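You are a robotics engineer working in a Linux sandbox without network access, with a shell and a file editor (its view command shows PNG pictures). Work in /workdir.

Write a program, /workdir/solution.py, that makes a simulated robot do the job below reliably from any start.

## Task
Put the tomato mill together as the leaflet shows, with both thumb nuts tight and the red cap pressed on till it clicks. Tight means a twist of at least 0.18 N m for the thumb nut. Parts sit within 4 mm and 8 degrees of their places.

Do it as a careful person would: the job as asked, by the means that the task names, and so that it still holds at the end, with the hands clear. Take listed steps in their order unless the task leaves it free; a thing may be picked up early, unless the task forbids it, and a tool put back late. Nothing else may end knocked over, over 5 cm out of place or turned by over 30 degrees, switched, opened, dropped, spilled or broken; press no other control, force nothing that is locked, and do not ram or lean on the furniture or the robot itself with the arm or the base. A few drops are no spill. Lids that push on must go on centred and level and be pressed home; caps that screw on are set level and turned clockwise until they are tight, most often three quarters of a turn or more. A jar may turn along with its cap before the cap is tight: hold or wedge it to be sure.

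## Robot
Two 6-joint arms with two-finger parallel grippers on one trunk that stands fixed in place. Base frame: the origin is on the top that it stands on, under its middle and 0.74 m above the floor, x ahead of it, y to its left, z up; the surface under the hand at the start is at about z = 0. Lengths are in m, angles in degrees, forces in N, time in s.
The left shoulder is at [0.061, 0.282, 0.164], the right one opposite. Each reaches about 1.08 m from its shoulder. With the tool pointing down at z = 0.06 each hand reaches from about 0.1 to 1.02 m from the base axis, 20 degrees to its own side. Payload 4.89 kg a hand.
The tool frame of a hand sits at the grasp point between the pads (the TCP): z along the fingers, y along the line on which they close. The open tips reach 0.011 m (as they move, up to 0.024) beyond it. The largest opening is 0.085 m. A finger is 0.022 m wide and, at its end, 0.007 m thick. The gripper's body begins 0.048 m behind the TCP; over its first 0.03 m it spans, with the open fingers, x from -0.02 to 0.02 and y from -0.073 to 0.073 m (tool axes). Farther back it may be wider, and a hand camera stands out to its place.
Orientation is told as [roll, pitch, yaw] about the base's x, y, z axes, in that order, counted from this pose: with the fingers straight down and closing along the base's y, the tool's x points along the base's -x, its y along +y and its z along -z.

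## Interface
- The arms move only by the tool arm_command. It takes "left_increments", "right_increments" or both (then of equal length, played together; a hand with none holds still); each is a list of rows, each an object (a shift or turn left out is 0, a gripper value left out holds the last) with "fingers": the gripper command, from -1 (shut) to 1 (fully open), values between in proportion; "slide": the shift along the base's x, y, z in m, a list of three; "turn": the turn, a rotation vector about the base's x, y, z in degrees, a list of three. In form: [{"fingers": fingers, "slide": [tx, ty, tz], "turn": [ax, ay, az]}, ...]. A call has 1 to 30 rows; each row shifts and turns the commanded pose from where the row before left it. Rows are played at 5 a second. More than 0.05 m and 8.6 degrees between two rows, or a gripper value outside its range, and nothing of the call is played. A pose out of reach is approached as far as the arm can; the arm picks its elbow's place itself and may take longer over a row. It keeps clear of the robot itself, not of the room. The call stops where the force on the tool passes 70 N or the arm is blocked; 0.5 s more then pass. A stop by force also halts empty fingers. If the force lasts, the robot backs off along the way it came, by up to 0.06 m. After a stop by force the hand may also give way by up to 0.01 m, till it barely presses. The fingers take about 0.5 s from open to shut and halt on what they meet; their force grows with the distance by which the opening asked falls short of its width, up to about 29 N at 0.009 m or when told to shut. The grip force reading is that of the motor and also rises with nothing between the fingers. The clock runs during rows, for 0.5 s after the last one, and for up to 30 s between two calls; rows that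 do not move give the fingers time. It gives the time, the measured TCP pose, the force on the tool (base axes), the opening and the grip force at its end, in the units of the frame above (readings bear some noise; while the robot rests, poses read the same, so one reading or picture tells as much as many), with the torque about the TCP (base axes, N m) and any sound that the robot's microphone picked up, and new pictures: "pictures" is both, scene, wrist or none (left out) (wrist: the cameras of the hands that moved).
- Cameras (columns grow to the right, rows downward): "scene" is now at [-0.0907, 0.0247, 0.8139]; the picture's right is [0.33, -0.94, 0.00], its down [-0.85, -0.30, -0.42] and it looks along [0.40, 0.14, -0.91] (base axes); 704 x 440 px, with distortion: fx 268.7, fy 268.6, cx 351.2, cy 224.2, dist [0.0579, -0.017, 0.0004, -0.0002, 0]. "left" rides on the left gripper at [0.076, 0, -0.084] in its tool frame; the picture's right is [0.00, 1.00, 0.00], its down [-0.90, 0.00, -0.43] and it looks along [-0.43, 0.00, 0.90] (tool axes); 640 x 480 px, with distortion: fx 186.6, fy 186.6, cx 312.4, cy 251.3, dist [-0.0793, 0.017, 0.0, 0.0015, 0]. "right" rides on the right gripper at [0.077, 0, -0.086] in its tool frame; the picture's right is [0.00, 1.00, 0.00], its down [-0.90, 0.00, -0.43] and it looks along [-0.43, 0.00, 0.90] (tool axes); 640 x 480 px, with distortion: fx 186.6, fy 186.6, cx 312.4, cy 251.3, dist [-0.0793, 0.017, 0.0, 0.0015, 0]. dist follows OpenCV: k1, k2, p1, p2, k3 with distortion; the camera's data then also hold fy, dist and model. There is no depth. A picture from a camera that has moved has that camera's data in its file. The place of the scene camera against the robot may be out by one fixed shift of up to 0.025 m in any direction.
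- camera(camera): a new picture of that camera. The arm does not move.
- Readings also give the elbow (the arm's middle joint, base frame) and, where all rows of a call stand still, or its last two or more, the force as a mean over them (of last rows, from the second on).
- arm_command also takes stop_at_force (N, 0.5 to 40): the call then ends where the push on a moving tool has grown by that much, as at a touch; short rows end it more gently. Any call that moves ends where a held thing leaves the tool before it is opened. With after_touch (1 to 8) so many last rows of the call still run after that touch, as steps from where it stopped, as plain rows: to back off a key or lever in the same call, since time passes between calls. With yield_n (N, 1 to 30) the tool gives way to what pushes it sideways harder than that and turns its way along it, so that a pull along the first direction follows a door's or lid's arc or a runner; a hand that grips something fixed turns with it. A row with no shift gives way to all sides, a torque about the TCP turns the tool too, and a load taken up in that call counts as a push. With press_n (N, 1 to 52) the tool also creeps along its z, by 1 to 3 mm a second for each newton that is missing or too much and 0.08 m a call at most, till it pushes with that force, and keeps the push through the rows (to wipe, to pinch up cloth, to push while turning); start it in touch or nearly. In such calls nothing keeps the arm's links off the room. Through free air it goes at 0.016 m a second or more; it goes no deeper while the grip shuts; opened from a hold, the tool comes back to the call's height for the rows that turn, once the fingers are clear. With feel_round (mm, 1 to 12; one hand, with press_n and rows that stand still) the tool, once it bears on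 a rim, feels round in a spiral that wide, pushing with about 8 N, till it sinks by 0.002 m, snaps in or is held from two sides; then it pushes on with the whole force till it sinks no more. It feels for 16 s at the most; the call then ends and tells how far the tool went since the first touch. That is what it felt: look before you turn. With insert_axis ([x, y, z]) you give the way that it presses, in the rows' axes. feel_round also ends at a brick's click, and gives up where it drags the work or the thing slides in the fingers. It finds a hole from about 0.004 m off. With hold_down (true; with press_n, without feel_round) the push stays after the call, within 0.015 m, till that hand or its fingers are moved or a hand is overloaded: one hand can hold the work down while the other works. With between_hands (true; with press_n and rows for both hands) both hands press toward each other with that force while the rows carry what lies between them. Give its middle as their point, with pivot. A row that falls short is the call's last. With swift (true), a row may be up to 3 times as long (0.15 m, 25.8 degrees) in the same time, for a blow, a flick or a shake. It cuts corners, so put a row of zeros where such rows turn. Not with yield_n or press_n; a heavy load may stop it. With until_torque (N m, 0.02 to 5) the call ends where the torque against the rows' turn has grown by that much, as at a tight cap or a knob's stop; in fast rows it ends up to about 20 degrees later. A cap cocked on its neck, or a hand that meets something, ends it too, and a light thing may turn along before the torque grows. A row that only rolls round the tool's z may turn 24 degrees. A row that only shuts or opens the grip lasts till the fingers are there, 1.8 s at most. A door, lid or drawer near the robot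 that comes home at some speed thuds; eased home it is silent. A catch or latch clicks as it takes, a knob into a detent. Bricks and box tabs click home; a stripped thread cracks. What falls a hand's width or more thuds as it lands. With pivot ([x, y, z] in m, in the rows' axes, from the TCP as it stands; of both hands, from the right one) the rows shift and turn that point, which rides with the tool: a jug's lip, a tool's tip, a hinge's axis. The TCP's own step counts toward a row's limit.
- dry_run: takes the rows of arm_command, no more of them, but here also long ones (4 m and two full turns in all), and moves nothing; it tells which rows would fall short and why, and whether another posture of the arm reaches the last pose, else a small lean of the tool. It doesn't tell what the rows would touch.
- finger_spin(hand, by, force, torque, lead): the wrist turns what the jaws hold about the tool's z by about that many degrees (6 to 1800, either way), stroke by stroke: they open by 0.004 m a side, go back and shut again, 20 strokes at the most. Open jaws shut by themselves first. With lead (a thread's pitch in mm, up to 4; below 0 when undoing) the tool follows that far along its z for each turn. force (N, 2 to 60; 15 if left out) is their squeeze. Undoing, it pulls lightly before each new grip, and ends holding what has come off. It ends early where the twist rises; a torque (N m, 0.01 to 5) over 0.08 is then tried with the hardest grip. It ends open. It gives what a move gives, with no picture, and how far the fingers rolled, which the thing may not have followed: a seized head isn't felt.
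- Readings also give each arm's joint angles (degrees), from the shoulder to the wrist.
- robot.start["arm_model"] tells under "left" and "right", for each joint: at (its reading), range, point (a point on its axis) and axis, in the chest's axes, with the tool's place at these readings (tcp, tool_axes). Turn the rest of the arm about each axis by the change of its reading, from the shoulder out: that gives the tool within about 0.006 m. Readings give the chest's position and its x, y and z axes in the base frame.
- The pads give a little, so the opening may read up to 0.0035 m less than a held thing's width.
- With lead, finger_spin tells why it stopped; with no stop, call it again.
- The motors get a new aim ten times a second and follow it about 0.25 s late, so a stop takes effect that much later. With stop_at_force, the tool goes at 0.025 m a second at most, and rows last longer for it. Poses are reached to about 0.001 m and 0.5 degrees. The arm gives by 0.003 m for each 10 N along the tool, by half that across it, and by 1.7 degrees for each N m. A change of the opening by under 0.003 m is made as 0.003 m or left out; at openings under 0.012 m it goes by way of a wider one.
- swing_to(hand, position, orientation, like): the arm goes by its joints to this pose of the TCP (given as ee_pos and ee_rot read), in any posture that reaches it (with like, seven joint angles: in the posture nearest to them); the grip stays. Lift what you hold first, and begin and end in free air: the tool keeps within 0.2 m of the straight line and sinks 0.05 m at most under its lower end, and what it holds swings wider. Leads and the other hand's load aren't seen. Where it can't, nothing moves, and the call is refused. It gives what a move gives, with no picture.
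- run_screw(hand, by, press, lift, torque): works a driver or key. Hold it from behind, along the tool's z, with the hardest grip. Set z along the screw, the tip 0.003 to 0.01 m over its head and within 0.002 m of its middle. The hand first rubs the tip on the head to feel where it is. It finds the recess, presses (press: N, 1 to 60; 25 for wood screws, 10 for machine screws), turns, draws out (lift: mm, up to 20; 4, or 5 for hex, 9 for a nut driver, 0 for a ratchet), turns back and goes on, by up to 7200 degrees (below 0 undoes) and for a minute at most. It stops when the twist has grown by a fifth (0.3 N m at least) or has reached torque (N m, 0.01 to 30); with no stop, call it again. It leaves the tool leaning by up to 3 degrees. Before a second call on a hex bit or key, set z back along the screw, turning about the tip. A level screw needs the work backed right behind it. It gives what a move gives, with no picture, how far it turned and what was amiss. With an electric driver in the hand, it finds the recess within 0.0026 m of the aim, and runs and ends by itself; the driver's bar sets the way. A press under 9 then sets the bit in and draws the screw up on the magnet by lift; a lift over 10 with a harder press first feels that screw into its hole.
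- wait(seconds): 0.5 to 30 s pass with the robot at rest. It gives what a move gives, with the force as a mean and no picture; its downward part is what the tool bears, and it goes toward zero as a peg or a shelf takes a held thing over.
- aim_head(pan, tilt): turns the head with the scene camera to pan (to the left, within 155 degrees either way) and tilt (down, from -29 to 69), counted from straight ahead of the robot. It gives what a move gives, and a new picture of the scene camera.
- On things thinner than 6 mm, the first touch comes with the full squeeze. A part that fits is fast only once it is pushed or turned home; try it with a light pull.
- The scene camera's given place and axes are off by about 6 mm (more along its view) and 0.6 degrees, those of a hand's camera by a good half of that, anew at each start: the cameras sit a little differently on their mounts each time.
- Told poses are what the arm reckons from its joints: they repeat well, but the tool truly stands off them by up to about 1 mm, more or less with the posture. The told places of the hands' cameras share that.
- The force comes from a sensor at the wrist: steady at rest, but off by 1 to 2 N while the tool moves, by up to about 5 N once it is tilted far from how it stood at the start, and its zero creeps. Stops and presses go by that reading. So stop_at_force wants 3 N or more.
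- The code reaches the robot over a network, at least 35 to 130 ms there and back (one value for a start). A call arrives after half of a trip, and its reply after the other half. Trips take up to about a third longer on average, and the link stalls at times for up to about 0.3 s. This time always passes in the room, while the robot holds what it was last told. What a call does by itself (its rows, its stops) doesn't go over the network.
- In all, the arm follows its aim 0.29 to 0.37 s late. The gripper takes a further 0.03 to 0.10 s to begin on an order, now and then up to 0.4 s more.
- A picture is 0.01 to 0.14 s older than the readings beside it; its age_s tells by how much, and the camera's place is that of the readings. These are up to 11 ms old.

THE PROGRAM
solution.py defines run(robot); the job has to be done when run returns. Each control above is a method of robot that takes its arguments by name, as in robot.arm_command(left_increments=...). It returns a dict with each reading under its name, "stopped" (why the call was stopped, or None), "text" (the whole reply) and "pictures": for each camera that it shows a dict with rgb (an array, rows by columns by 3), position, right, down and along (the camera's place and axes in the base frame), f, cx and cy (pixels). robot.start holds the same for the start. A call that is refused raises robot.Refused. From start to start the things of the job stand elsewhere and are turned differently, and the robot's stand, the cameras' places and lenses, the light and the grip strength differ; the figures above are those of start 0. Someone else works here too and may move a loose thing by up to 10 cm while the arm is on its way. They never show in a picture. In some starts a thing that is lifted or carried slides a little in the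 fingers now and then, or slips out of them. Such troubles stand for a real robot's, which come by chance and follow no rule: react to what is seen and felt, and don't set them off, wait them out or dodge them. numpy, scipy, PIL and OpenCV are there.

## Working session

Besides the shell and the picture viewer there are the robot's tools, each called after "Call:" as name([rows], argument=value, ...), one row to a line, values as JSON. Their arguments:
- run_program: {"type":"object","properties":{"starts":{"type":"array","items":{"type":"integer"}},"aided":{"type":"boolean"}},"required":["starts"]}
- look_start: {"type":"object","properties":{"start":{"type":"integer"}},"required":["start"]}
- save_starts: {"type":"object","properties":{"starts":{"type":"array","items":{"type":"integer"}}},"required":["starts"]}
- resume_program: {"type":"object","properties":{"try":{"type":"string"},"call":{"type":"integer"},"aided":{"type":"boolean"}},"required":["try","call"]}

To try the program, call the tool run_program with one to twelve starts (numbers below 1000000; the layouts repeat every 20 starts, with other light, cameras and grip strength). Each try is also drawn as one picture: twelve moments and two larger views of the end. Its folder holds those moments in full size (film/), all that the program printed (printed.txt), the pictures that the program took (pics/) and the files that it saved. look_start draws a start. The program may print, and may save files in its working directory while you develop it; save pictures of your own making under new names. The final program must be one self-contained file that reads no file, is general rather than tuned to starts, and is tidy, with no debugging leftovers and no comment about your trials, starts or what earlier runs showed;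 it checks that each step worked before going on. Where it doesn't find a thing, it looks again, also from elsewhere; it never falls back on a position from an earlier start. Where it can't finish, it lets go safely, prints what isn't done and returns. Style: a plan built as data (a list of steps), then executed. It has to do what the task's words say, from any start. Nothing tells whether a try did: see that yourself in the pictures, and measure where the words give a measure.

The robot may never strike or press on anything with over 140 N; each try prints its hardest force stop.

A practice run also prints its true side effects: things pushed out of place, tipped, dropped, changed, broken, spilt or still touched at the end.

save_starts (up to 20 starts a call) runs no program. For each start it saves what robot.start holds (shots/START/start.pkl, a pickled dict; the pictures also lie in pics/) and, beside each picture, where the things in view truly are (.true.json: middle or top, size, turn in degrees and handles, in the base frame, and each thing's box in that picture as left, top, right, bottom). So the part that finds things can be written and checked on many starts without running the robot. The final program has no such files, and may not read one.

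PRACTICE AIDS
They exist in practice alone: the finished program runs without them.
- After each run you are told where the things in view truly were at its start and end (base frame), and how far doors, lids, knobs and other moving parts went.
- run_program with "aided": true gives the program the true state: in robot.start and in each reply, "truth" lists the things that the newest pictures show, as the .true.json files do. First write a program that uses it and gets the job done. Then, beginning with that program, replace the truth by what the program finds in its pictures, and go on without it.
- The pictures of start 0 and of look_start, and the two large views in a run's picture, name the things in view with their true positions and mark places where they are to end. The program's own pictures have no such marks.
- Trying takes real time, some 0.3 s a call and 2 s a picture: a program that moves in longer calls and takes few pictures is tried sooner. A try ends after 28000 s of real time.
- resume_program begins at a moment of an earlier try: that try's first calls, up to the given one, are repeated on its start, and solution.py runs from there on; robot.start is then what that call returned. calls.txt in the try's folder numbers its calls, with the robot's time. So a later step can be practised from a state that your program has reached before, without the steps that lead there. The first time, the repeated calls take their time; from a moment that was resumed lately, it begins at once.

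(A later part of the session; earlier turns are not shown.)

Call:
run_program(starts=[40,41,42,43,44,45,46,47,48,49,50,51], aided=true)

```text
start 40: the program ran to its end; ended at 749 s after 234 calls; force stops 0; side effects: none; picture: runs/023_start40/film.png
truly, at the start (base frame, m): sieve plate middle [0.117, 0.209, 0.01], turned 178.0 degrees; mill paddle middle [0.369, 0.239, 0.059], turned -82.0 degrees; coil spring middle [0.233, 0.428, 0.016], turned -149.0 degrees; mill bridge middle [0.192, -0.157, 0.016], turned -14.0 degrees; mill crank middle [0.243, -0.306, 0.023], turned 23.0 degrees; thumb nut middle [0.381, -0.189, 0.008], turned -105.0 degrees; thumb nut middle [0.388, -0.343, 0.008], turned 178.0 degrees; crank cap middle [0.587, 0.223, 0.009], turned -54.0 degrees; leaflet middle [0.587, -0.029, 0.133], turned -87.0 degrees; paddle holder middle [0.369, 0.239, 0.014], turned -82.0 degrees; mill bowl middle [0.29, 0.05, 0.077], turned -90.0 degrees
truly, at the end (base frame, m): sieve plate middle [0.29, 0.05, 0.08], turned 149.0 degrees; mill paddle middle [0.29, 0.05, 0.12], turned -91.0 degrees; coil spring middle [0.291, 0.05, 0.113], turned -180.0 degrees; mill bridge middle [0.29, 0.05, 0.134], turned 90.0 degrees; mill crank middle [0.29, 0.015, 0.164], turned -90.0 degrees; thumb nut middle [0.289, -0.052, 0.146], turned -92.0 degrees; thumb nut middle [0.289, 0.152, 0.146], turned -124.0 degrees; crank cap middle [0.29, 0.05, 0.164], turned 21.0 degrees; mill bowl middle [0.289, 0.05, 0.077], turned -90.0 degrees; paddle holder middle [0.369, 0.239, 0.014], turned -82.0 degrees; bridge holder middle [0.192, -0.157, 0.006], turned -104.0 degrees; leaflet middle [0.587, -0.029, 0.133], turned -87.0 degrees
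ilt 0.0 m0.88
   [158 t=458] stopped in row 5 (right hand): touch
   [159 t=460] 
   [160 t=461] stopped in row 3 (right hand): touch
[160] let_down True off [-0.17  0.34  0.85]
[164] inspect second nut dz -0.1 [-102.85   -0.67  143.92] yaw 165.33 tilt 0.0 m0.60 bowl m0.89 t=465
   [168 t=518] fingers rolled: 800.0 / strokes: 6
[170] inspect second nut dz 0.9 [-102.05   -0.81  142.65] yaw 165.33 tilt 0.0 m0.67 bowl m0.78 t=520
   [172 t=574] fingers rolled: 800.0 / strokes: 6
[174] inspect second nut dz -0.2 [-102.02   -0.97  140.23] yaw 165.33 tilt 0.0 m0.73 bowl m0.78 t=575
   [176 t=626] fingers rolled: 573.0 / strokes: 6 / stopped: the twist at the wrist rose to the torque asked for
[178] inspect second nut dz 0.1 [-101.67   -0.6   138.74] yaw 165.33 tilt 0.0 m0.61 bowl m0.87 t=627
   [181 t=643] fingers rolled: 17.0 / strokes: 2 / stopped: the twist at the wrist rose to the torque asked for
[182] grasp crank left (0, 0, 6) turn 180 lean 0 cost 2.0
[190] recheck crank [ 210.76 -318.99    0.  ] yaw 23.22 tilt 0.0 m0.67
[195] picked crank opening 24.3 t=685 held [  0.48   0.   -25.6 ] yaw 179.92 tilt 0.2
[198] measure held [  0.7    0.15 -25.8 ] yaw -179.58 tilt 0.2 m0.49 | bowl [289.2   50.15  -0.25] yaw -90.19 tilt 0.0 m0.80 | onto [-0.06  1.42 73.41] yaw 1.74 tilt 0.2
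[200] measure held [  0.73  -0.24 -25.76] yaw 179.94 tilt 0.2 m0.61 | bowl [289.14  49.75   0.01] yaw -89.87 tilt 0.0 m0.81 | onto [-0.21  1.3  73.56] yaw 0.22 tilt 0.2
   [204 t=703] stopped in row 20 (left hand): touch
[204] let_down True off [ 0.14  0.59 -0.27]
[208] inspect crank dz 1.8 [  0.61   1.09 144.96] yaw 0.83 tilt 0.6 m0.59 bowl m0.86 t=706
[208] grasp cap left (0, 0, 8) turn 285 lean 9 cost 1.9
[210] recheck cap [586.63 223.2    0.  ] yaw 0.00 tilt 0.0 m0.67
[214] picked cap opening 21.6 t=720 held [ -2.89  -0.01 -27.99] yaw 75.19 tilt 8.8
[216] measure held [ -2.18  -0.07 -27.76] yaw 75.19 tilt 8.8 m0.36 | bowl [289.35  49.72  -0.23] yaw -89.72 tilt 0.0 m0.85 | onto [ 0.04  1.29 73.6 ] yaw -1.59 tilt 0.3
[218] measure held [ -2.39  -0.26 -27.98] yaw 75.19 tilt 8.8 m0.38 | bowl [288.95  49.73  -0.11] yaw -89.71 tilt 0.0 m0.83 | onto [ 0.03  1.39 73.69] yaw -1.40 tilt 0.4
   [220 t=731] stopped in row 10 (left hand): touch
[220] let_down True off [-0.35  0.23  0.39]
[224] inspect cap dz -0.7 [ -0.47   1.76 155.35] yaw 163.90 tilt 0.0 m0.68 bowl m0.85 t=735
   [229 t=742] stopped in row 9 (left hand): touch
   [230 t=743] 
   [231 t=745] heard: snap
The mill is put together.

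start 41: the program ran to its end; ended at 278 s after 122 calls; force stops 0; side effects: none; picture: runs/023_start41/film.png
truly, at the start (base frame, m): sieve plate middle [0.247, 0.406, 0.01], turned 25.0 degrees; mill paddle middle [0.497, 0.349, 0.044], turned 106.0 degrees; coil spring middle [0.204, 0.14, 0.016], turned 150.0 degrees; mill bridge middle [0.348, -0.13, 0.016], turned 4.0 degrees; mill crank middle [0.561, 0.075, 0.023], turned -114.0 degrees; thumb nut middle [0.329, -0.26, 0.008], turned 114.0 degrees; thumb nut middle [0.562, -0.046, 0.008], turned -57.0 degrees; crank cap middle [0.311, 0.223, 0.009], turned 117.0 degrees; leaflet middle [0.71, 0.036, 0.133], turned -90.0 degrees; mill bowl middle [0.34, 0.05, 0.077], turned -90.0 degrees; paddle holder middle [0.473, 0.254, 0.014], turned -77.0 degrees; bridge holder middle [0.348, -0.13, 0.006], turned -86.0 degrees
truly, at the end (base frame, m): sieve plate middle [0.34, 0.051, 0.08], turned -7.0 degrees; mill paddle middle [0.34, 0.051, 0.12], turned -90.0 degrees; coil spring middle [0.34, 0.051, 0.113], turned 180.0 degrees; mill bridge middle [0.348, -0.13, 0.016], turned 4.0 degrees; mill crank middle [0.561, 0.075, 0.023], turned -114.0 degrees; thumb nut middle [0.329, -0.26, 0.008], turned 114.0 degrees; thumb nut middle [0.562, -0.046, 0.008], turned -57.0 degrees; crank cap middle [0.311, 0.223, 0.009], turned 117.0 degrees; bridge holder middle [0.348, -0.13, 0.006], turned -86.0 degrees; mill bowl middle [0.34, 0.05, 0.077], turned -90.0 degrees; leaflet middle [0.71, 0.036, 0.133], turned -90.0 degrees
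t sieve dz 0.6 [-0.46 -1.03 70.64] yaw 59.76 tilt 1.4 m0.86 bowl m0.88 t=141
[57] grasp paddle right (0, 0, 54) turn 285 lean 0 cost 0.1
[59] recheck paddle [504.74 357.55  -0.46] yaw 105.66 tilt 13.7 m0.64
[64] picked paddle opening 12.9 t=153 held [  0.56   0.09 -64.27] yaw 75.16 tilt 0.1
[66] measure held [ -0.06  -0.16 -63.93] yaw 75.65 tilt 0.3 m0.56 | bowl [340.44  50.27   0.26] yaw -90.14 tilt 0.0 m0.84 | onto [-0.93  0.9  70.66] yaw 59.76 tilt 1.4
[68] measure held [ -0.15  -0.14 -63.91] yaw 75.60 tilt 0.4 m0.64 | bowl [340.27  50.39   0.03] yaw -89.90 tilt 0.0 m0.82 | onto [-1.58 -0.29 70.67] yaw 59.76 tilt 1.4
   [70 t=164] stopped in row 14 (right hand): touch
[70] let_down True off [-0.4  -0.16 -0.74]
[74] inspect paddle dz -1.2 [-0.85 -0.59 73.34] yaw -0.64 tilt 0.4 m0.64 bowl m0.84 t=168
[74] grasp spring right (0, 0, 21) turn 15 lean 0 cost 0.3
[76] recheck spring [204.12 140.12   0.  ] yaw 0.00 tilt 0.0 m0.84
[81] picked spring opening 20.5 t=182 held [ -0.47  -0.04 -35.  ] yaw -14.60 tilt 0.1
[83] measure held [ -0.04  -0.59 -35.11] yaw -14.60 tilt 0.1 m0.65 | bowl [340.44  50.47   0.26] yaw -90.06 tilt 0.0 m0.86 | onto [-1.04 -0.35 73.45] yaw 0.23 tilt 0.2
[85] measure held [ -0.38  -0.16 -35.6 ] yaw -14.60 tilt 0.1 m0.75 | bowl [340.32  50.47   0.2 ] yaw -89.93 tilt 0.0 m0.87 | onto [-0.96 -0.28 73.5 ] yaw -0.06 tilt 0.3
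   [88 t=199] stopped in row 19 (right hand): touch
[88] let_down True off [ 0.27 -0.58 -1.4 ]
[92] inspect spring dz -0.4 [-1.17 -0.48 97.15] yaw 119.86 tilt 0.0 m0.66 bowl m0.87 t=203
[92] grasp bridge right (22, 0, 4) turn 0 lean 0 cost 4.3
bridge: the right arm has no clear way
[98] search bridge [ 348.17 -128.94   11.89] yaw 4.03 tilt 0.0 m0.79
[98] grasp bridge right (22, 0, 4) turn 0 lean 0 cost 4.3
bridge: the right arm has no clear way
[104] search bridge [ 348.12 -128.87   12.04] yaw 4.01 tilt 0.0 m0.78
[104] grasp bridge right (22, 0, 4) turn 0 lean 0 cost 4.3
bridge: the right arm has no clear way
[110] search bridge [ 348.26 -128.93   11.74] yaw 4.03 tilt 0.0 m0.79
[110] grasp bridge right (22, 0, 4) turn 0 lean 0 cost 4.3
bridge: the right arm has no clear way
[116] search bridge [ 348.22 -128.87   11.64] yaw 4.03 tilt 0.0 m0.78
[116] grasp bridge right (22, 0, 4) turn 0 lean 0 cost 4.3
bridge: the right arm has no clear way
[122] search bridge [ 348.15 -128.95   12.11] yaw 4.03 tilt 0.0 m0.79
[122] grasp bridge right (22, 0, 4) turn 0 lean 0 cost 4.3
bridge: the right arm has no clear way
Not done: bridge

start 42: the program ran to its end; ended at 1205 s after 364 calls; force stops 0; side effects: none; picture: runs/023_start42/film.png
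truly, at the start (base frame, m): sieve plate middle [0.293, 0.354, 0.01], turned 119.0 degrees; mill paddle middle [0.463, 0.356, 0.044], turned -55.0 degrees; coil spring middle [0.198, 0.109, 0.016], turned 151.0 degrees; mill bridge middle [0.299, -0.19, 0.016], turned -15.0 degrees; mill crank middle [0.52, -0.388, 0.023], turned -131.0 degrees; thumb nut middle [0.438, -0.267, 0.008], turned 69.0 degrees; thumb nut middle [0.239, -0.357, 0.008], turned -157.0 degrees; crank cap middle [0.484, 0.107, 0.009], turned 77.0 degrees; mill bowl middle [0.34, 0.0, 0.077], turned -90.0 degrees; leaflet middle [0.642, -0.058, 0.133], turned -85.0 degrees; paddle holder middle [0.435, 0.205, 0.014], turned -90.0 degrees
truly, at the end (base frame, m): sieve plate middle [0.336, 0.006, 0.08], turned 64.0 degrees; mill paddle middle [0.336, 0.006, 0.12], turned -85.0 degrees; coil spring middle [0.336, 0.006, 0.113], turned 155.0 degrees; mill bridge middle [0.336, 0.005, 0.134], turned -86.0 degrees; mill crank middle [0.52, -0.388, 0.023], turned -131.0 degrees; thumb nut middle [0.328, 0.107, 0.146], turned 61.0 degrees; thumb nut middle [0.344, -0.097, 0.146], turned -159.0 degrees; mill bowl middle [0.336, 0.005, 0.077], turned -86.0 degrees; paddle holder middle [0.435, 0.205, 0.014], turned -90.0 degrees; bridge holder middle [0.299, -0.19, 0.006], turned -105.0 degrees; leaflet middle [0.642, -0.058, 0.133], turned -85.0 degrees
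wl m0.74 t=1024
   [310 t=1039] fingers rolled: 19.0 / strokes: 2 / stopped: the twist at the wrist rose to the torque asked for
[312] inspect second nut dz -0.1 [-103.37   -1.41  140.37] yaw 105.44 tilt 0.0 m0.69 bowl m0.75 t=1040
   [316 t=1056] fingers rolled: 20.0 / strokes: 2 / stopped: the twist at the wrist rose to the torque asked for
[318] inspect second nut dz -0.2 [-103.21   -1.14  140.11] yaw 105.44 tilt 0.0 m0.69 bowl m0.74 t=1058
second nut: the second nut does not come tight
   [324 t=1077] fingers rolled: 20.0 / strokes: 2 / stopped: the twist at the wrist rose to the torque asked for
[326] inspect second nut dz -1.8 [-104.26   -2.08  142.1 ] yaw 105.44 tilt 0.0 m0.66 bowl m0.74 t=1078
   [329 t=1093] fingers rolled: 20.0 / strokes: 2 / stopped: the twist at the wrist rose to the torque asked for
[331] inspect second nut dz -0.7 [-103.84   -1.81  141.33] yaw 105.44 tilt 0.0 m0.68 bowl m0.76 t=1094
   [334 t=1110] fingers rolled: 18.0 / strokes: 2 / stopped: the twist at the wrist rose to the torque asked for
[336] inspect second nut dz 0.0 [-103.65   -1.91  141.3 ] yaw 105.44 tilt 0.0 m0.70 bowl m0.72 t=1111
   [338 t=1126] fingers rolled: 19.0 / strokes: 2 / stopped: the twist at the wrist rose to the torque asked for
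[340] inspect second nut dz -0.2 [-103.73   -1.87  141.06] yaw 105.44 tilt 0.0 m0.71 bowl m0.73 t=1126
   [344 t=1142] fingers rolled: 0.0 / strokes: 2 / stopped: the twist at the wrist rose to the torque asked for
[346] inspect second nut dz -0.6 [-102.87   -1.68  140.44] yaw 105.44 tilt 0.0 m0.58 bowl m0.86 t=1143
   [349 t=1158] fingers rolled: 20.0 / strokes: 2 / stopped: the twist at the wrist rose to the torque asked for
[351] inspect second nut dz 0.2 [-103.39   -1.5   140.63] yaw 105.44 tilt 0.0 m0.72 bowl m0.75 t=1159
   [353 t=1174] fingers rolled: 19.0 / strokes: 2 / stopped: the twist at the wrist rose to the torque asked for
[355] inspect second nut dz -0.4 [-103.31   -1.03  140.17] yaw 105.44 tilt 0.0 m0.71 bowl m0.74 t=1175
   [357 t=1188] fingers rolled: 0.0 / strokes: 2 / stopped: the twist at the wrist rose to the torque asked for
[359] inspect second nut dz 0.0 [-102.83   -1.45  140.21] yaw 105.44 tilt 0.0 m0.57 bowl m0.87 t=1189
   [362 t=1204] fingers rolled: 0.0 / strokes: 2 / stopped: the twist at the wrist rose to the torque asked for
[364] inspect second nut dz 0.3 [-102.9    -1.65  140.51] yaw 105.44 tilt 0.0 m0.57 bowl m0.87 t=1205
second nut: the second nut does not come tight
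Not done: second nut

start 43: the program ran to its end; ended at 1187 s after 341 calls; force stops 0; side effects: none; picture: runs/023_start43/film.png
truly, at the start (base frame, m): sieve plate middle [0.177, 0.287, 0.01], turned 2.0 degrees; mill paddle middle [0.391, 0.154, 0.044], turned 9.0 degrees; coil spring middle [0.231, 0.426, 0.016], turned -137.0 degrees; mill bridge middle [0.192, -0.126, 0.016], turned -12.0 degrees; mill crank middle [0.242, -0.257, 0.023], turned -84.0 degrees; thumb nut middle [0.35, -0.241, 0.008], turned -124.0 degrees; thumb nut middle [0.109, -0.232, 0.008], turned 64.0 degrees; crank cap middle [0.358, 0.372, 0.009], turned 112.0 degrees; leaflet middle [0.579, -0.021, 0.133], turned -87.0 degrees; mill bowl middle [0.24, 0.05, 0.077], turned -90.0 degrees
truly, at the end (base frame, m): sieve plate middle [0.236, 0.053, 0.08], turned -12.0 degrees; mill paddle middle [0.237, 0.053, 0.12], turned -91.0 degrees; coil spring middle [0.237, 0.052, 0.113], turned 178.0 degrees; mill bridge middle [0.238, 0.053, 0.134], turned 90.0 degrees; mill crank middle [0.242, -0.257, 0.023], turned -84.0 degrees; thumb nut middle [0.238, -0.048, 0.146], turned -95.0 degrees; thumb nut middle [0.236, 0.156, 0.146], turned 84.0 degrees; crank cap middle [0.358, 0.372, 0.009], turned 112.0 degrees; mill bowl middle [0.237, 0.054, 0.077], turned -90.0 degrees; paddle holder middle [0.335, 0.255, 0.014], turned -90.0 degrees; bridge holder middle [0.192, -0.126, 0.006], turned -102.0 degrees; leaflet middle [0.579, -0.021, 0.133], turned -87.0 degrees
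2 bowl m0.85 t=987
   [291 t=1007] fingers rolled: 107.0 / strokes: 3 / stopped: the twist at the wrist rose to the torque asked for
[293] inspect second nut dz 0.2 [-103.02    0.23  140.27] yaw 135.56 tilt 0.0 m0.74 bowl m0.75 t=1008
   [295 t=1023] fingers rolled: 0.0 / strokes: 2 / stopped: the twist at the wrist rose to the torque asked for
[297] inspect second nut dz -0.1 [-102.99   -1.75  140.19] yaw 135.56 tilt 0.0 m0.53 bowl m0.86 t=1024
second nut: the second nut does not come tight
   [301 t=1045] fingers rolled: 107.0 / strokes: 3 / stopped: the twist at the wrist rose to the torque asked for
[303] inspect second nut dz -1.7 [-104.19    0.93  142.  ] yaw 135.56 tilt 0.0 m0.70 bowl m0.80 t=1046
   [307 t=1062] fingers rolled: 0.0 / strokes: 2 / stopped: the twist at the wrist rose to the torque asked for
[309] inspect second nut dz -0.9 [-103.33   -2.33  141.09] yaw 135.56 tilt 0.0 m0.52 bowl m0.87 t=1063
   [313 t=1081] fingers rolled: 44.0 / strokes: 2 / stopped: the twist at the wrist rose to the torque asked for
[315] inspect second nut dz -0.4 [-102.9    -2.11  140.55] yaw 135.56 tilt 0.0 m0.54 bowl m0.85 t=1082
   [317 t=1095] fingers rolled: 0.0 / strokes: 2 / stopped: the twist at the wrist rose to the torque asked for
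[319] inspect second nut dz 0.1 [-103.15   -2.06  140.68] yaw 135.56 tilt 0.0 m0.53 bowl m0.85 t=1096
   [321 t=1110] fingers rolled: 0.0 / strokes: 2 / stopped: the twist at the wrist rose to the torque asked for
[323] inspect second nut dz 0.2 [-103.28   -2.33  140.86] yaw 135.56 tilt 0.0 m0.52 bowl m0.85 t=1111
   [325 t=1123] fingers rolled: 0.0 / strokes: 2 / stopped: the twist at the wrist rose to the torque asked for
[327] inspect second nut dz 0.3 [-103.39   -2.45  141.2 ] yaw 135.56 tilt 0.0 m0.52 bowl m0.86 t=1124
   [329 t=1154] fingers rolled: 280.0 / strokes: 4 / stopped: the twist at the wrist rose to the torque asked for
[331] inspect second nut dz 0.1 [-103.52    0.45  140.54] yaw 135.56 tilt 0.0 m0.66 bowl m0.83 t=1155
   [334 t=1171] fingers rolled: 0.0 / strokes: 2 / stopped: the twist at the wrist rose to the torque asked for
[336] inspect second nut dz -0.1 [-103.31   -1.91  140.48] yaw 135.56 tilt 0.0 m0.52 bowl m0.86 t=1172
   [339 t=1185] fingers rolled: 0.0 / strokes: 2 / stopped: the twist at the wrist rose to the torque asked for
[341] inspect second nut dz 0.6 [-103.43   -2.29  141.04] yaw 135.56 tilt 0.0 m0.51 bowl m0.85 t=1186
second nut: the second nut does not come tight
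Not done: second nut

start 44: the program ran to its end; ended at 1451 s after 471 calls; force stops 0; side effects: none; picture: runs/023_start44/film.png
truly, at the start (base frame, m): sieve plate middle [0.221, 0.403, 0.01], turned -153.0 degrees; mill paddle middle [0.411, 0.4, 0.044], turned -84.0 degrees; coil spring middle [0.437, 0.177, 0.016], turned 134.0 degrees; mill bridge middle [0.24, -0.175, 0.016], turned 14.0 degrees; mill crank middle [0.504, -0.375, 0.023], turned 88.0 degrees; thumb nut middle [0.299, -0.305, 0.008], turned 132.0 degrees; thumb nut middle [0.07, -0.169, 0.008], turned -93.0 degrees; crank cap middle [0.511, 0.253, 0.009], turned -77.0 degrees; leaflet middle [0.613, -0.027, 0.133], turned -77.0 degrees; paddle holder middle [0.385, 0.255, 0.014], turned -90.0 degrees; mill bowl middle [0.29, 0.05, 0.077], turned -90.0 degrees
truly, at the end (base frame, m): sieve plate middle [0.287, 0.053, 0.08], turned 173.0 degrees; mill paddle middle [0.287, 0.052, 0.12], turned -84.0 degrees; coil spring middle [0.287, 0.052, 0.113], turned 52.0 degrees; mill bridge middle [0.286, 0.052, 0.134], turned -89.0 degrees; mill crank middle [0.29, 0.016, 0.164], turned -85.0 degrees; thumb nut middle [0.288, -0.049, 0.146], turned 129.0 degrees; thumb nut middle [0.283, 0.155, 0.146], turned -74.0 degrees; crank cap middle [0.287, 0.051, 0.164], turned -168.0 degrees; mill bowl middle [0.286, 0.053, 0.077], turned -89.0 degrees; paddle holder middle [0.385, 0.255, 0.014], turned -90.0 degrees; bridge holder middle [0.24, -0.175, 0.006], turned -76.0 degrees; leaflet middle [0.613, -0.027, 0.133], turned -77.0 degrees
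ouch
   [411 t=1328] 
   [412 t=1329] stopped in row 3 (left hand): touch
   [413 t=1334] the left tool went since the first touch: [-0.0014, 0.0022, -0.0084] / stopped in row 5 (left hand): it sank and bears again, or is held from two sides
   [414 t=1336] stopped in row 3 (left hand): touch
   [415 t=1345] the left tool went since the first touch: [0.0012, 0.0019, 0.0002] / stopped in row 5 (left hand): it sank and bears again, or is held from two sides
   [416 t=1346] stopped in row 3 (left hand): touch
[416] let_down False off [-0.56  2.38  4.29]
[419] measure held [  2.03  -0.96 -28.61] yaw 0.00 tilt 0.3 m0.56 | bowl [285.35  52.4    0.04] yaw -88.29 tilt 0.0 m0.92 | onto [ 0.19 -0.31 74.82] yaw 1.32 tilt 1.3
[421] measure held [  1.86  -0.89 -28.77] yaw 0.00 tilt 0.3 m0.39 | bowl [285.21  52.33   0.07] yaw -89.00 tilt 0.0 m0.92 | onto [ 0.33 -0.25 74.88] yaw 1.81 tilt 1.4
   [424 t=1354] stopped in row 3 (left hand): touch
   [425 t=1356] 
   [426 t=1357] stopped in row 3 (left hand): touch
   [427 t=1375] the left tool went since the first touch: [-0.0033, 0.003, -0.0002]
   [428 t=1376] stopped in row 4 (left hand): touch
   [429 t=1382] the left tool went since the first touch: [0.0039, -0.0009, -0.0002] / stopped in row 5 (left hand): it sank and bears again, or is held from two sides
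   [430 t=1383] stopped in row 3 (left hand): touch
[430] let_down False off [-0.27  2.62  3.95]
cap: the cap does not go home
   [434 t=1393] stopped in row 15 (left hand): touch
[436] set_down cap [ 400.66 -120.26    4.11] yaw -90.00 tilt 0.2
[444] search cap [ 400.96 -123.05    0.  ] yaw 0.00 tilt 0.0 m0.79
[444] grasp cap left (0, 0, 8) turn 270 lean 0 cost 0.2
[446] recheck cap [ 401.2  -122.79    0.  ] yaw 0.00 tilt 0.0 m0.76
[450] picked cap opening 21.6 t=1422 held [ -0.31   0.   -26.2 ] yaw 90.10 tilt 0.0
[452] measure held [ -0.06  -0.72 -26.27] yaw 90.10 tilt 0.0 m0.41 | bowl [285.32  52.45  -0.05] yaw -89.51 tilt 0.0 m0.92 | onto [-0.08 -0.07 74.98] yaw 3.36 tilt 0.9
[454] measure held [  0.03  -0.48 -26.38] yaw 90.10 tilt 0.0 m0.31 | bowl [285.48  52.41   0.3 ] yaw -88.93 tilt 0.0 m0.90 | onto [-0.04 -0.17 75.12] yaw 3.31 tilt 0.9
   [456 t=1429] stopped in row 6 (left hand): touch
   [457 t=1431] 
[457] let_down True off [ 0.35 -0.75 -0.68]
[461] inspect cap dz 0.6 [  0.09   0.18 156.61] yaw 89.98 tilt 0.0 m0.62 bowl m0.89 t=1435
   [466 t=1443] stopped in row 10 (left hand): touch
   [467 t=1445] 
   [468 t=1446] heard: snap
The mill is put together.

start 45: the program ran to its end; ended at 259 s after 109 calls; force stops 0; side effects: none; picture: runs/023_start45/film.png
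truly, at the start (base frame, m): sieve plate middle [0.22, 0.354, 0.01], turned 114.0 degrees; mill paddle middle [0.492, 0.418, 0.044], turned 10.0 degrees; coil spring middle [0.328, 0.385, 0.016], turned 77.0 degrees; mill bridge middle [0.37, -0.085, 0.016], turned 0.0 degrees; mill crank middle [0.333, -0.185, 0.023], turned -70.0 degrees; thumb nut middle [0.225, -0.161, 0.008], turned 150.0 degrees; thumb nut middle [0.514, -0.167, 0.008], turned -70.0 degrees; crank cap middle [0.566, 0.255, 0.009], turned -152.0 degrees; mill bowl middle [0.34, 0.1, 0.077], turned -90.0 degrees; paddle holder middle [0.435, 0.305, 0.014], turned -90.0 degrees; leaflet middle [0.703, 0.12, 0.133], turned -89.0 degrees; bridge holder middle [0.37, -0.085, 0.006], turned -90.0 degrees
truly, at the end (base frame, m): sieve plate middle [0.234, 0.443, 0.01], turned 116.0 degrees; mill paddle middle [0.492, 0.418, 0.044], turned 10.0 degrees; coil spring middle [0.328, 0.385, 0.016], turned 77.0 degrees; mill bridge middle [0.37, -0.085, 0.016], turned 0.0 degrees; mill crank middle [0.333, -0.185, 0.023], turned -70.0 degrees; thumb nut middle [0.225, -0.161, 0.008], turned 150.0 degrees; thumb nut middle [0.514, -0.167, 0.008], turned -70.0 degrees; crank cap middle [0.566, 0.255, 0.009], turned -152.0 degrees; paddle holder middle [0.435, 0.305, 0.014], turned -90.0 degrees; mill bowl middle [0.34, 0.1, 0.077], turned -90.0 degrees
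st 0.0
[56] recheck sieve [235.1  443.96   0.  ] yaw 0.00 tilt 0.0 m0.76
   [57 t=160] right hand out of reach, approached as far as the arm can: row 7 (row 7: the arm would meet the robot's body; short by 0.005 m and 0.0 degrees)
sieve: the fingers met something at the sieve
   [59 t=163] right hand out of reach, approached as far as the arm can: row 7 (row 7: the arm would meet the robot's body; short by 0.017 m and 0.0 degrees)
[66] search sieve [236.22 444.28   0.  ] yaw 0.00 tilt 0.0 m0.78
[66] grasp sieve right (0, 0, 12) turn 75 lean 0 cost 0.0
[68] recheck sieve [234.72 443.53   0.  ] yaw 0.00 tilt 0.0 m0.80
   [70 t=185] right hand out of reach, approached as far as the arm can: row 8 (row 8: the arm would meet the robot's body; short by 0.005 m and 0.0 degrees)
sieve: the fingers met something at the sieve
   [72 t=188] right hand out of reach, approached as far as the arm can: row 7 (row 7: the arm would meet the robot's body; short by 0.01 m and 0.0 degrees)
[79] search sieve [236.29 444.53   0.  ] yaw 0.00 tilt 0.0 m0.79
[79] grasp sieve right (0, 0, 12) turn 75 lean 0 cost 0.0
[81] recheck sieve [234.84 443.95   0.  ] yaw 0.00 tilt 0.0 m0.79
   [83 t=210] right hand out of reach, approached as far as the arm can: row 9 (row 9: the arm would meet the robot's body; short by 0.005 m and 0.0 degrees)
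sieve: the fingers met something at the sieve
   [85 t=213] right hand out of reach, approached as far as the arm can: row 7 (row 7: the arm would meet the robot's body; short by 0.012 m and 0.0 degrees)
[92] search sieve [236.16 444.18   0.  ] yaw 0.00 tilt 0.0 m0.77
[92] grasp sieve right (0, 0, 12) turn 75 lean 0 cost 0.0
[94] recheck sieve [234.99 443.83   0.  ] yaw 0.00 tilt 0.0 m0.77
   [96 t=234] right hand out of reach, approached as far as the arm can: row 5 (row 5: the arm would meet the robot's body; short by 0.005 m and 0.0 degrees)
sieve: the fingers met something at the sieve
   [98 t=238] right hand out of reach, approached as far as the arm can: row 6 (row 6: the arm would meet the robot's body; short by 0.009 m and 0.0 degrees)
[105] search sieve [236.31 444.54   0.  ] yaw 0.00 tilt 0.0 m0.79
[105] grasp sieve right (0, 0, 12) turn 75 lean 0 cost 0.0
[107] recheck sieve [234.97 443.7    0.  ] yaw 0.00 tilt 0.0 m0.79
   [109 t=259] right hand out of reach, approached as far as the arm can: row 8 (row 8: the arm would meet the robot's body; short by 0.005 m and 0.0 degrees)
sieve: the fingers met something at the sieve
Not done: sieve

start 46: the program ran to its end; ended at 1494 s after 428 calls; force stops 0; side effects: none; picture: runs/023_start46/film.png
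truly, at the start (base frame, m): sieve plate middle [0.083, 0.25, 0.01], turned 26.0 degrees; mill paddle middle [0.457, 0.119, 0.044], turned 172.0 degrees; coil spring middle [0.221, 0.376, 0.016], turned 124.0 degrees; mill bridge middle [0.315, -0.127, 0.016], turned -1.0 degrees; mill crank middle [0.234, -0.425, 0.023], turned 32.0 degrees; thumb nut middle [0.262, -0.204, 0.008], turned 69.0 degrees; thumb nut middle [0.309, -0.289, 0.008], turned 157.0 degrees; crank cap middle [0.386, 0.365, 0.009], turned -1.0 degrees; leaflet middle [0.642, 0.146, 0.133], turned -94.0 degrees; paddle holder middle [0.385, 0.255, 0.014], turned -90.0 degrees
truly, at the end (base frame, m): sieve plate middle [0.29, 0.055, 0.08], turned -2.0 degrees; mill paddle middle [0.291, 0.054, 0.12], turned -86.0 degrees; coil spring middle [0.292, 0.055, 0.113], turned -175.0 degrees; mill bridge middle [0.29, 0.054, 0.134], turned 92.0 degrees; mill crank middle [0.234, -0.425, 0.023], turned 32.0 degrees; thumb nut middle [0.286, 0.157, 0.146], turned 64.0 degrees; thumb nut middle [0.293, -0.047, 0.146], turned -171.0 degrees; crank cap middle [0.386, 0.365, 0.009], turned -1.0 degrees; mill bowl middle [0.289, 0.055, 0.077], turned -88.0 degrees; paddle holder middle [0.385, 0.255, 0.014], turned -90.0 degrees; bridge holder middle [0.315, -0.127, 0.006], turned -91.0 degrees; leaflet middle [0.642, 0.146, 0.133], turned -94.0 degrees
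owl m0.89 t=1316
   [381 t=1332] fingers rolled: 16.0 / strokes: 2 / stopped: the twist at the wrist rose to the torque asked for
[383] inspect second nut dz 0.7 [-100.98   -2.21  140.86] yaw 105.40 tilt 0.0 m0.44 bowl m0.89 t=1333
   [385 t=1348] fingers rolled: 16.0 / strokes: 2 / stopped: the twist at the wrist rose to the torque asked for
[387] inspect second nut dz -0.2 [-101.03   -2.33  140.62] yaw 105.40 tilt 0.0 m0.49 bowl m0.89 t=1349
second nut: the second nut does not come tight
   [391 t=1366] fingers rolled: 16.0 / strokes: 2 / stopped: the twist at the wrist rose to the torque asked for
[393] inspect second nut dz -0.2 [-99.74  -3.29 143.71] yaw 105.40 tilt 0.0 m0.41 bowl m0.90 t=1367
   [395 t=1381] fingers rolled: 16.0 / strokes: 2 / stopped: the twist at the wrist rose to the torque asked for
[397] inspect second nut dz -0.1 [-99.65  -3.11 143.53] yaw 105.40 tilt 0.0 m0.39 bowl m0.91 t=1382
   [399 t=1397] fingers rolled: 16.0 / strokes: 2 / stopped: the twist at the wrist rose to the torque asked for
[401] inspect second nut dz -0.7 [-100.38   -2.93  142.81] yaw 105.40 tilt 0.0 m0.44 bowl m0.90 t=1398
   [404 t=1414] fingers rolled: 16.0 / strokes: 2 / stopped: the twist at the wrist rose to the torque asked for
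[406] inspect second nut dz -1.1 [-100.68   -2.56  141.7 ] yaw 105.40 tilt 0.0 m0.41 bowl m0.90 t=1415
   [410 t=1431] fingers rolled: 9.0 / strokes: 2 / stopped: the twist at the wrist rose to the torque asked for
[412] inspect second nut dz -0.3 [-100.76   -2.5   141.36] yaw 105.40 tilt 0.0 m0.46 bowl m0.90 t=1432
   [414 t=1446] fingers rolled: 18.0 / strokes: 2 / stopped: the twist at the wrist rose to the torque asked for
[416] inspect second nut dz -0.1 [-100.6    -2.64  141.2 ] yaw 105.40 tilt 0.0 m0.45 bowl m0.90 t=1447
   [418 t=1461] fingers rolled: 18.0 / strokes: 2 / stopped: the twist at the wrist rose to the torque asked for
[420] inspect second nut dz -0.4 [-100.94   -2.36  140.77] yaw 105.40 tilt 0.0 m0.47 bowl m0.90 t=1463
   [422 t=1477] fingers rolled: 16.0 / strokes: 2 / stopped: the twist at the wrist rose to the torque asked for
[424] inspect second nut dz -0.2 [-101.05   -2.23  140.56] yaw 105.40 tilt 0.0 m0.48 bowl m0.90 t=1478
   [426 t=1493] fingers rolled: 16.0 / strokes: 2 / stopped: the twist at the wrist rose to the torque asked for
[428] inspect second nut dz -0.3 [-101.26   -2.08  140.16] yaw 105.40 tilt 0.0 m0.48 bowl m0.90 t=1494
second nut: the second nut does not come tight
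Not done: second nut

start 47: the program ran to its end; ended at 1410 s after 421 calls; force stops 0; side effects: none; picture: runs/023_start47/film.png
truly, at the start (base frame, m): sieve plate middle [0.271, 0.199, 0.01], turned 173.0 degrees; mill paddle middle [0.526, 0.254, 0.043], turned 68.0 degrees; coil spring middle [0.479, 0.032, 0.016], turned 17.0 degrees; mill bridge middle [0.385, -0.186, 0.016], turned 16.0 degrees; mill crank middle [0.352, -0.317, 0.023], turned 91.0 degrees; thumb nut middle [0.442, -0.366, 0.008], turned -30.0 degrees; thumb nut middle [0.519, -0.352, 0.008], turned -65.0 degrees; crank cap middle [0.423, 0.336, 0.009], turned -166.0 degrees; mill bowl middle [0.34, 0.0, 0.077], turned -90.0 degrees; leaflet middle [0.688, -0.063, 0.133], turned -88.0 degrees; paddle holder middle [0.457, 0.205, 0.014], turned -107.0 degrees; bridge holder middle [0.385, -0.186, 0.006], turned -74.0 degrees
truly, at the end (base frame, m): sieve plate middle [0.336, 0.004, 0.08], turned 151.0 degrees; mill paddle middle [0.336, 0.004, 0.12], turned -63.0 degrees; coil spring middle [0.335, 0.004, 0.113], turned 124.0 degrees; mill bridge middle [0.337, 0.003, 0.134], turned -87.0 degrees; mill crank middle [0.352, -0.317, 0.023], turned 91.0 degrees; thumb nut middle [0.333, 0.106, 0.146], turned -18.0 degrees; thumb nut middle [0.341, -0.098, 0.146], turned -82.0 degrees; crank cap middle [0.423, 0.336, 0.009], turned -166.0 degrees; mill bowl middle [0.337, 0.004, 0.077], turned -88.0 degrees; paddle holder middle [0.457, 0.205, 0.014], turned -107.0 degrees; bridge holder middle [0.385, -0.186, 0.006], turned -74.0 degrees; leaflet middle [0.688, -0.063, 0.133], turned -88.0 degrees
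0 bowl m0.80 t=1238
   [376 t=1252] fingers rolled: 17.0 / strokes: 2 / stopped: the twist at the wrist rose to the torque asked for
[378] inspect second nut dz -0.1 [-103.29   -1.39  140.89] yaw 120.00 tilt 0.0 m0.49 bowl m0.78 t=1254
   [380 t=1268] fingers rolled: 16.0 / strokes: 2 / stopped: the twist at the wrist rose to the torque asked for
[382] inspect second nut dz -0.1 [-103.28   -1.45  140.78] yaw 120.00 tilt 0.0 m0.49 bowl m0.80 t=1270
second nut: the second nut does not come tight
   [386 t=1286] fingers rolled: 7.0 / strokes: 2 / stopped: the twist at the wrist rose to the torque asked for
[388] inspect second nut dz -1.1 [-104.52   -2.34  142.87] yaw 120.00 tilt 0.0 m0.48 bowl m0.79 t=1288
   [390 t=1302] fingers rolled: 12.0 / strokes: 2 / stopped: the twist at the wrist rose to the torque asked for
[392] inspect second nut dz -0.8 [-103.94   -2.04  142.05] yaw 120.00 tilt 0.0 m0.49 bowl m0.80 t=1303
   [394 t=1317] fingers rolled: 7.0 / strokes: 2 / stopped: the twist at the wrist rose to the torque asked for
[396] inspect second nut dz -0.5 [-103.66   -1.82  141.56] yaw 120.00 tilt 0.0 m0.48 bowl m0.80 t=1318
   [398 t=1332] fingers rolled: 5.0 / strokes: 2 / stopped: the twist at the wrist rose to the torque asked for
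[400] inspect second nut dz -0.3 [-103.5    -1.76  141.25] yaw 120.00 tilt 0.0 m0.49 bowl m0.82 t=1333
   [402 t=1347] fingers rolled: 8.0 / strokes: 2 / stopped: the twist at the wrist rose to the torque asked for
[404] inspect second nut dz -0.3 [-103.36   -1.61  140.93] yaw 120.00 tilt 0.0 m0.49 bowl m0.81 t=1348
   [406 t=1363] fingers rolled: 7.0 / strokes: 2 / stopped: the twist at the wrist rose to the torque asked for
[408] inspect second nut dz -0.4 [-103.23   -1.58  140.52] yaw 120.00 tilt 0.0 m0.49 bowl m0.85 t=1364
   [411 t=1379] fingers rolled: 8.0 / strokes: 2 / stopped: the twist at the wrist rose to the torque asked for
[413] inspect second nut dz 0.2 [-103.17   -1.56  140.68] yaw 120.00 tilt 0.0 m0.50 bowl m0.81 t=1380
   [415 t=1394] fingers rolled: 7.0 / strokes: 2 / stopped: the twist at the wrist rose to the torque asked for
[417] inspect second nut dz 0.0 [-103.29   -1.45  140.7 ] yaw 120.00 tilt 0.0 m0.48 bowl m0.80 t=1396
   [419 t=1409] fingers rolled: 7.0 / strokes: 2 / stopped: the twist at the wrist rose to the torque asked for
[421] inspect second nut dz 0.4 [-103.31   -1.82  141.05] yaw 120.00 tilt 0.0 m0.49 bowl m0.84 t=1410
second nut: the second nut does not come tight
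Not done: second nut

start 48: the program ran to its end; ended at 173 s after 72 calls; force stops 0; side effects: none; picture: runs/023_start48/film.png
truly, at the start (base frame, m): sieve plate middle [0.169, 0.248, 0.01], turned -102.0 degrees; mill paddle middle [0.553, 0.422, 0.044], turned -92.0 degrees; coil spring middle [0.302, 0.444, 0.016], turned -29.0 degrees; mill bridge middle [0.265, -0.072, 0.016], turned 9.0 degrees; mill crank middle [0.452, -0.314, 0.023], turned -102.0 degrees; thumb nut middle [0.363, -0.24, 0.008], turned -32.0 degrees; thumb nut middle [0.375, -0.168, 0.008], turned 63.0 degrees; crank cap middle [0.373, 0.312, 0.009], turned -47.0 degrees; leaflet middle [0.652, 0.021, 0.133], turned -98.0 degrees; mill bowl middle [0.34, 0.1, 0.077], turned -90.0 degrees; paddle holder middle [0.459, 0.352, 0.014], turned -105.0 degrees; bridge holder middle [0.265, -0.072, 0.006], turned -81.0 degrees
truly, at the end (base frame, m): sieve plate middle [0.34, 0.1, 0.08], turned -132.0 degrees; mill paddle middle [0.553, 0.422, 0.044], turned -92.0 degrees; coil spring middle [0.302, 0.444, 0.016], turned -29.0 degrees; mill bridge middle [0.265, -0.072, 0.016], turned 9.0 degrees; mill crank middle [0.452, -0.314, 0.023], turned -102.0 degrees; thumb nut middle [0.363, -0.24, 0.008], turned -32.0 degrees; thumb nut middle [0.375, -0.168, 0.008], turned 63.0 degrees; crank cap middle [0.373, 0.312, 0.009], turned -47.0 degrees; mill bowl middle [0.34, 0.1, 0.077], turned -90.0 degrees; bridge holder middle [0.265, -0.072, 0.006], turned -81.0 degrees; leaflet middle [0.652, 0.021, 0.133], turned -98.0 degrees; paddle holder middle [0.459, 0.352, 0.014], turned -105.0 degrees
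[34] survey cpu 22 bowl [340. 100.   0.] m0.00; leaflet [559.  32.   0.] m0.89; bridge [259. -73.  13.] m0.66; bridge holder [259. -73.   0.] m0.00; sieve [169. 248.   0.] m0.75; paddle [-265. -119.    7.] m0.41; crank [ 459. -281.    0.] m0.55; cap [373. 311.   0.] m0.74; spring [303. 444.   0.] m0.75; first nut [ 375. -168.    0.] m0.63; second nut [ 362. -240.    0.] m0.66; paddle holder [460. 352.   0.] m0.56
[34] grasp sieve right (0, 0, 12) turn 75 lean 0 cost 1.5
[42] recheck sieve [168.42 246.3    0.  ] yaw 0.00 tilt 0.0 m0.68
sieve: the sieve is not between the fingers
[54] search sieve [165.45 187.55   0.  ] yaw 0.00 tilt 0.0 m0.80
[54] grasp sieve right (0, 0, 12) turn 75 lean 0 cost 0.0
[56] recheck sieve [165.94 188.57   0.  ] yaw 0.00 tilt 0.0 m0.65
[61] picked sieve opening 22.0 t=159 held [ -0.17   0.02 -29.2 ] yaw -75.20 tilt 0.2
[63] measure held [ -0.04  -0.4  -28.99] yaw -75.20 tilt 0.2 m0.70 | bowl [339.3   98.69  -0.19] yaw -90.06 tilt 0.0 m0.78
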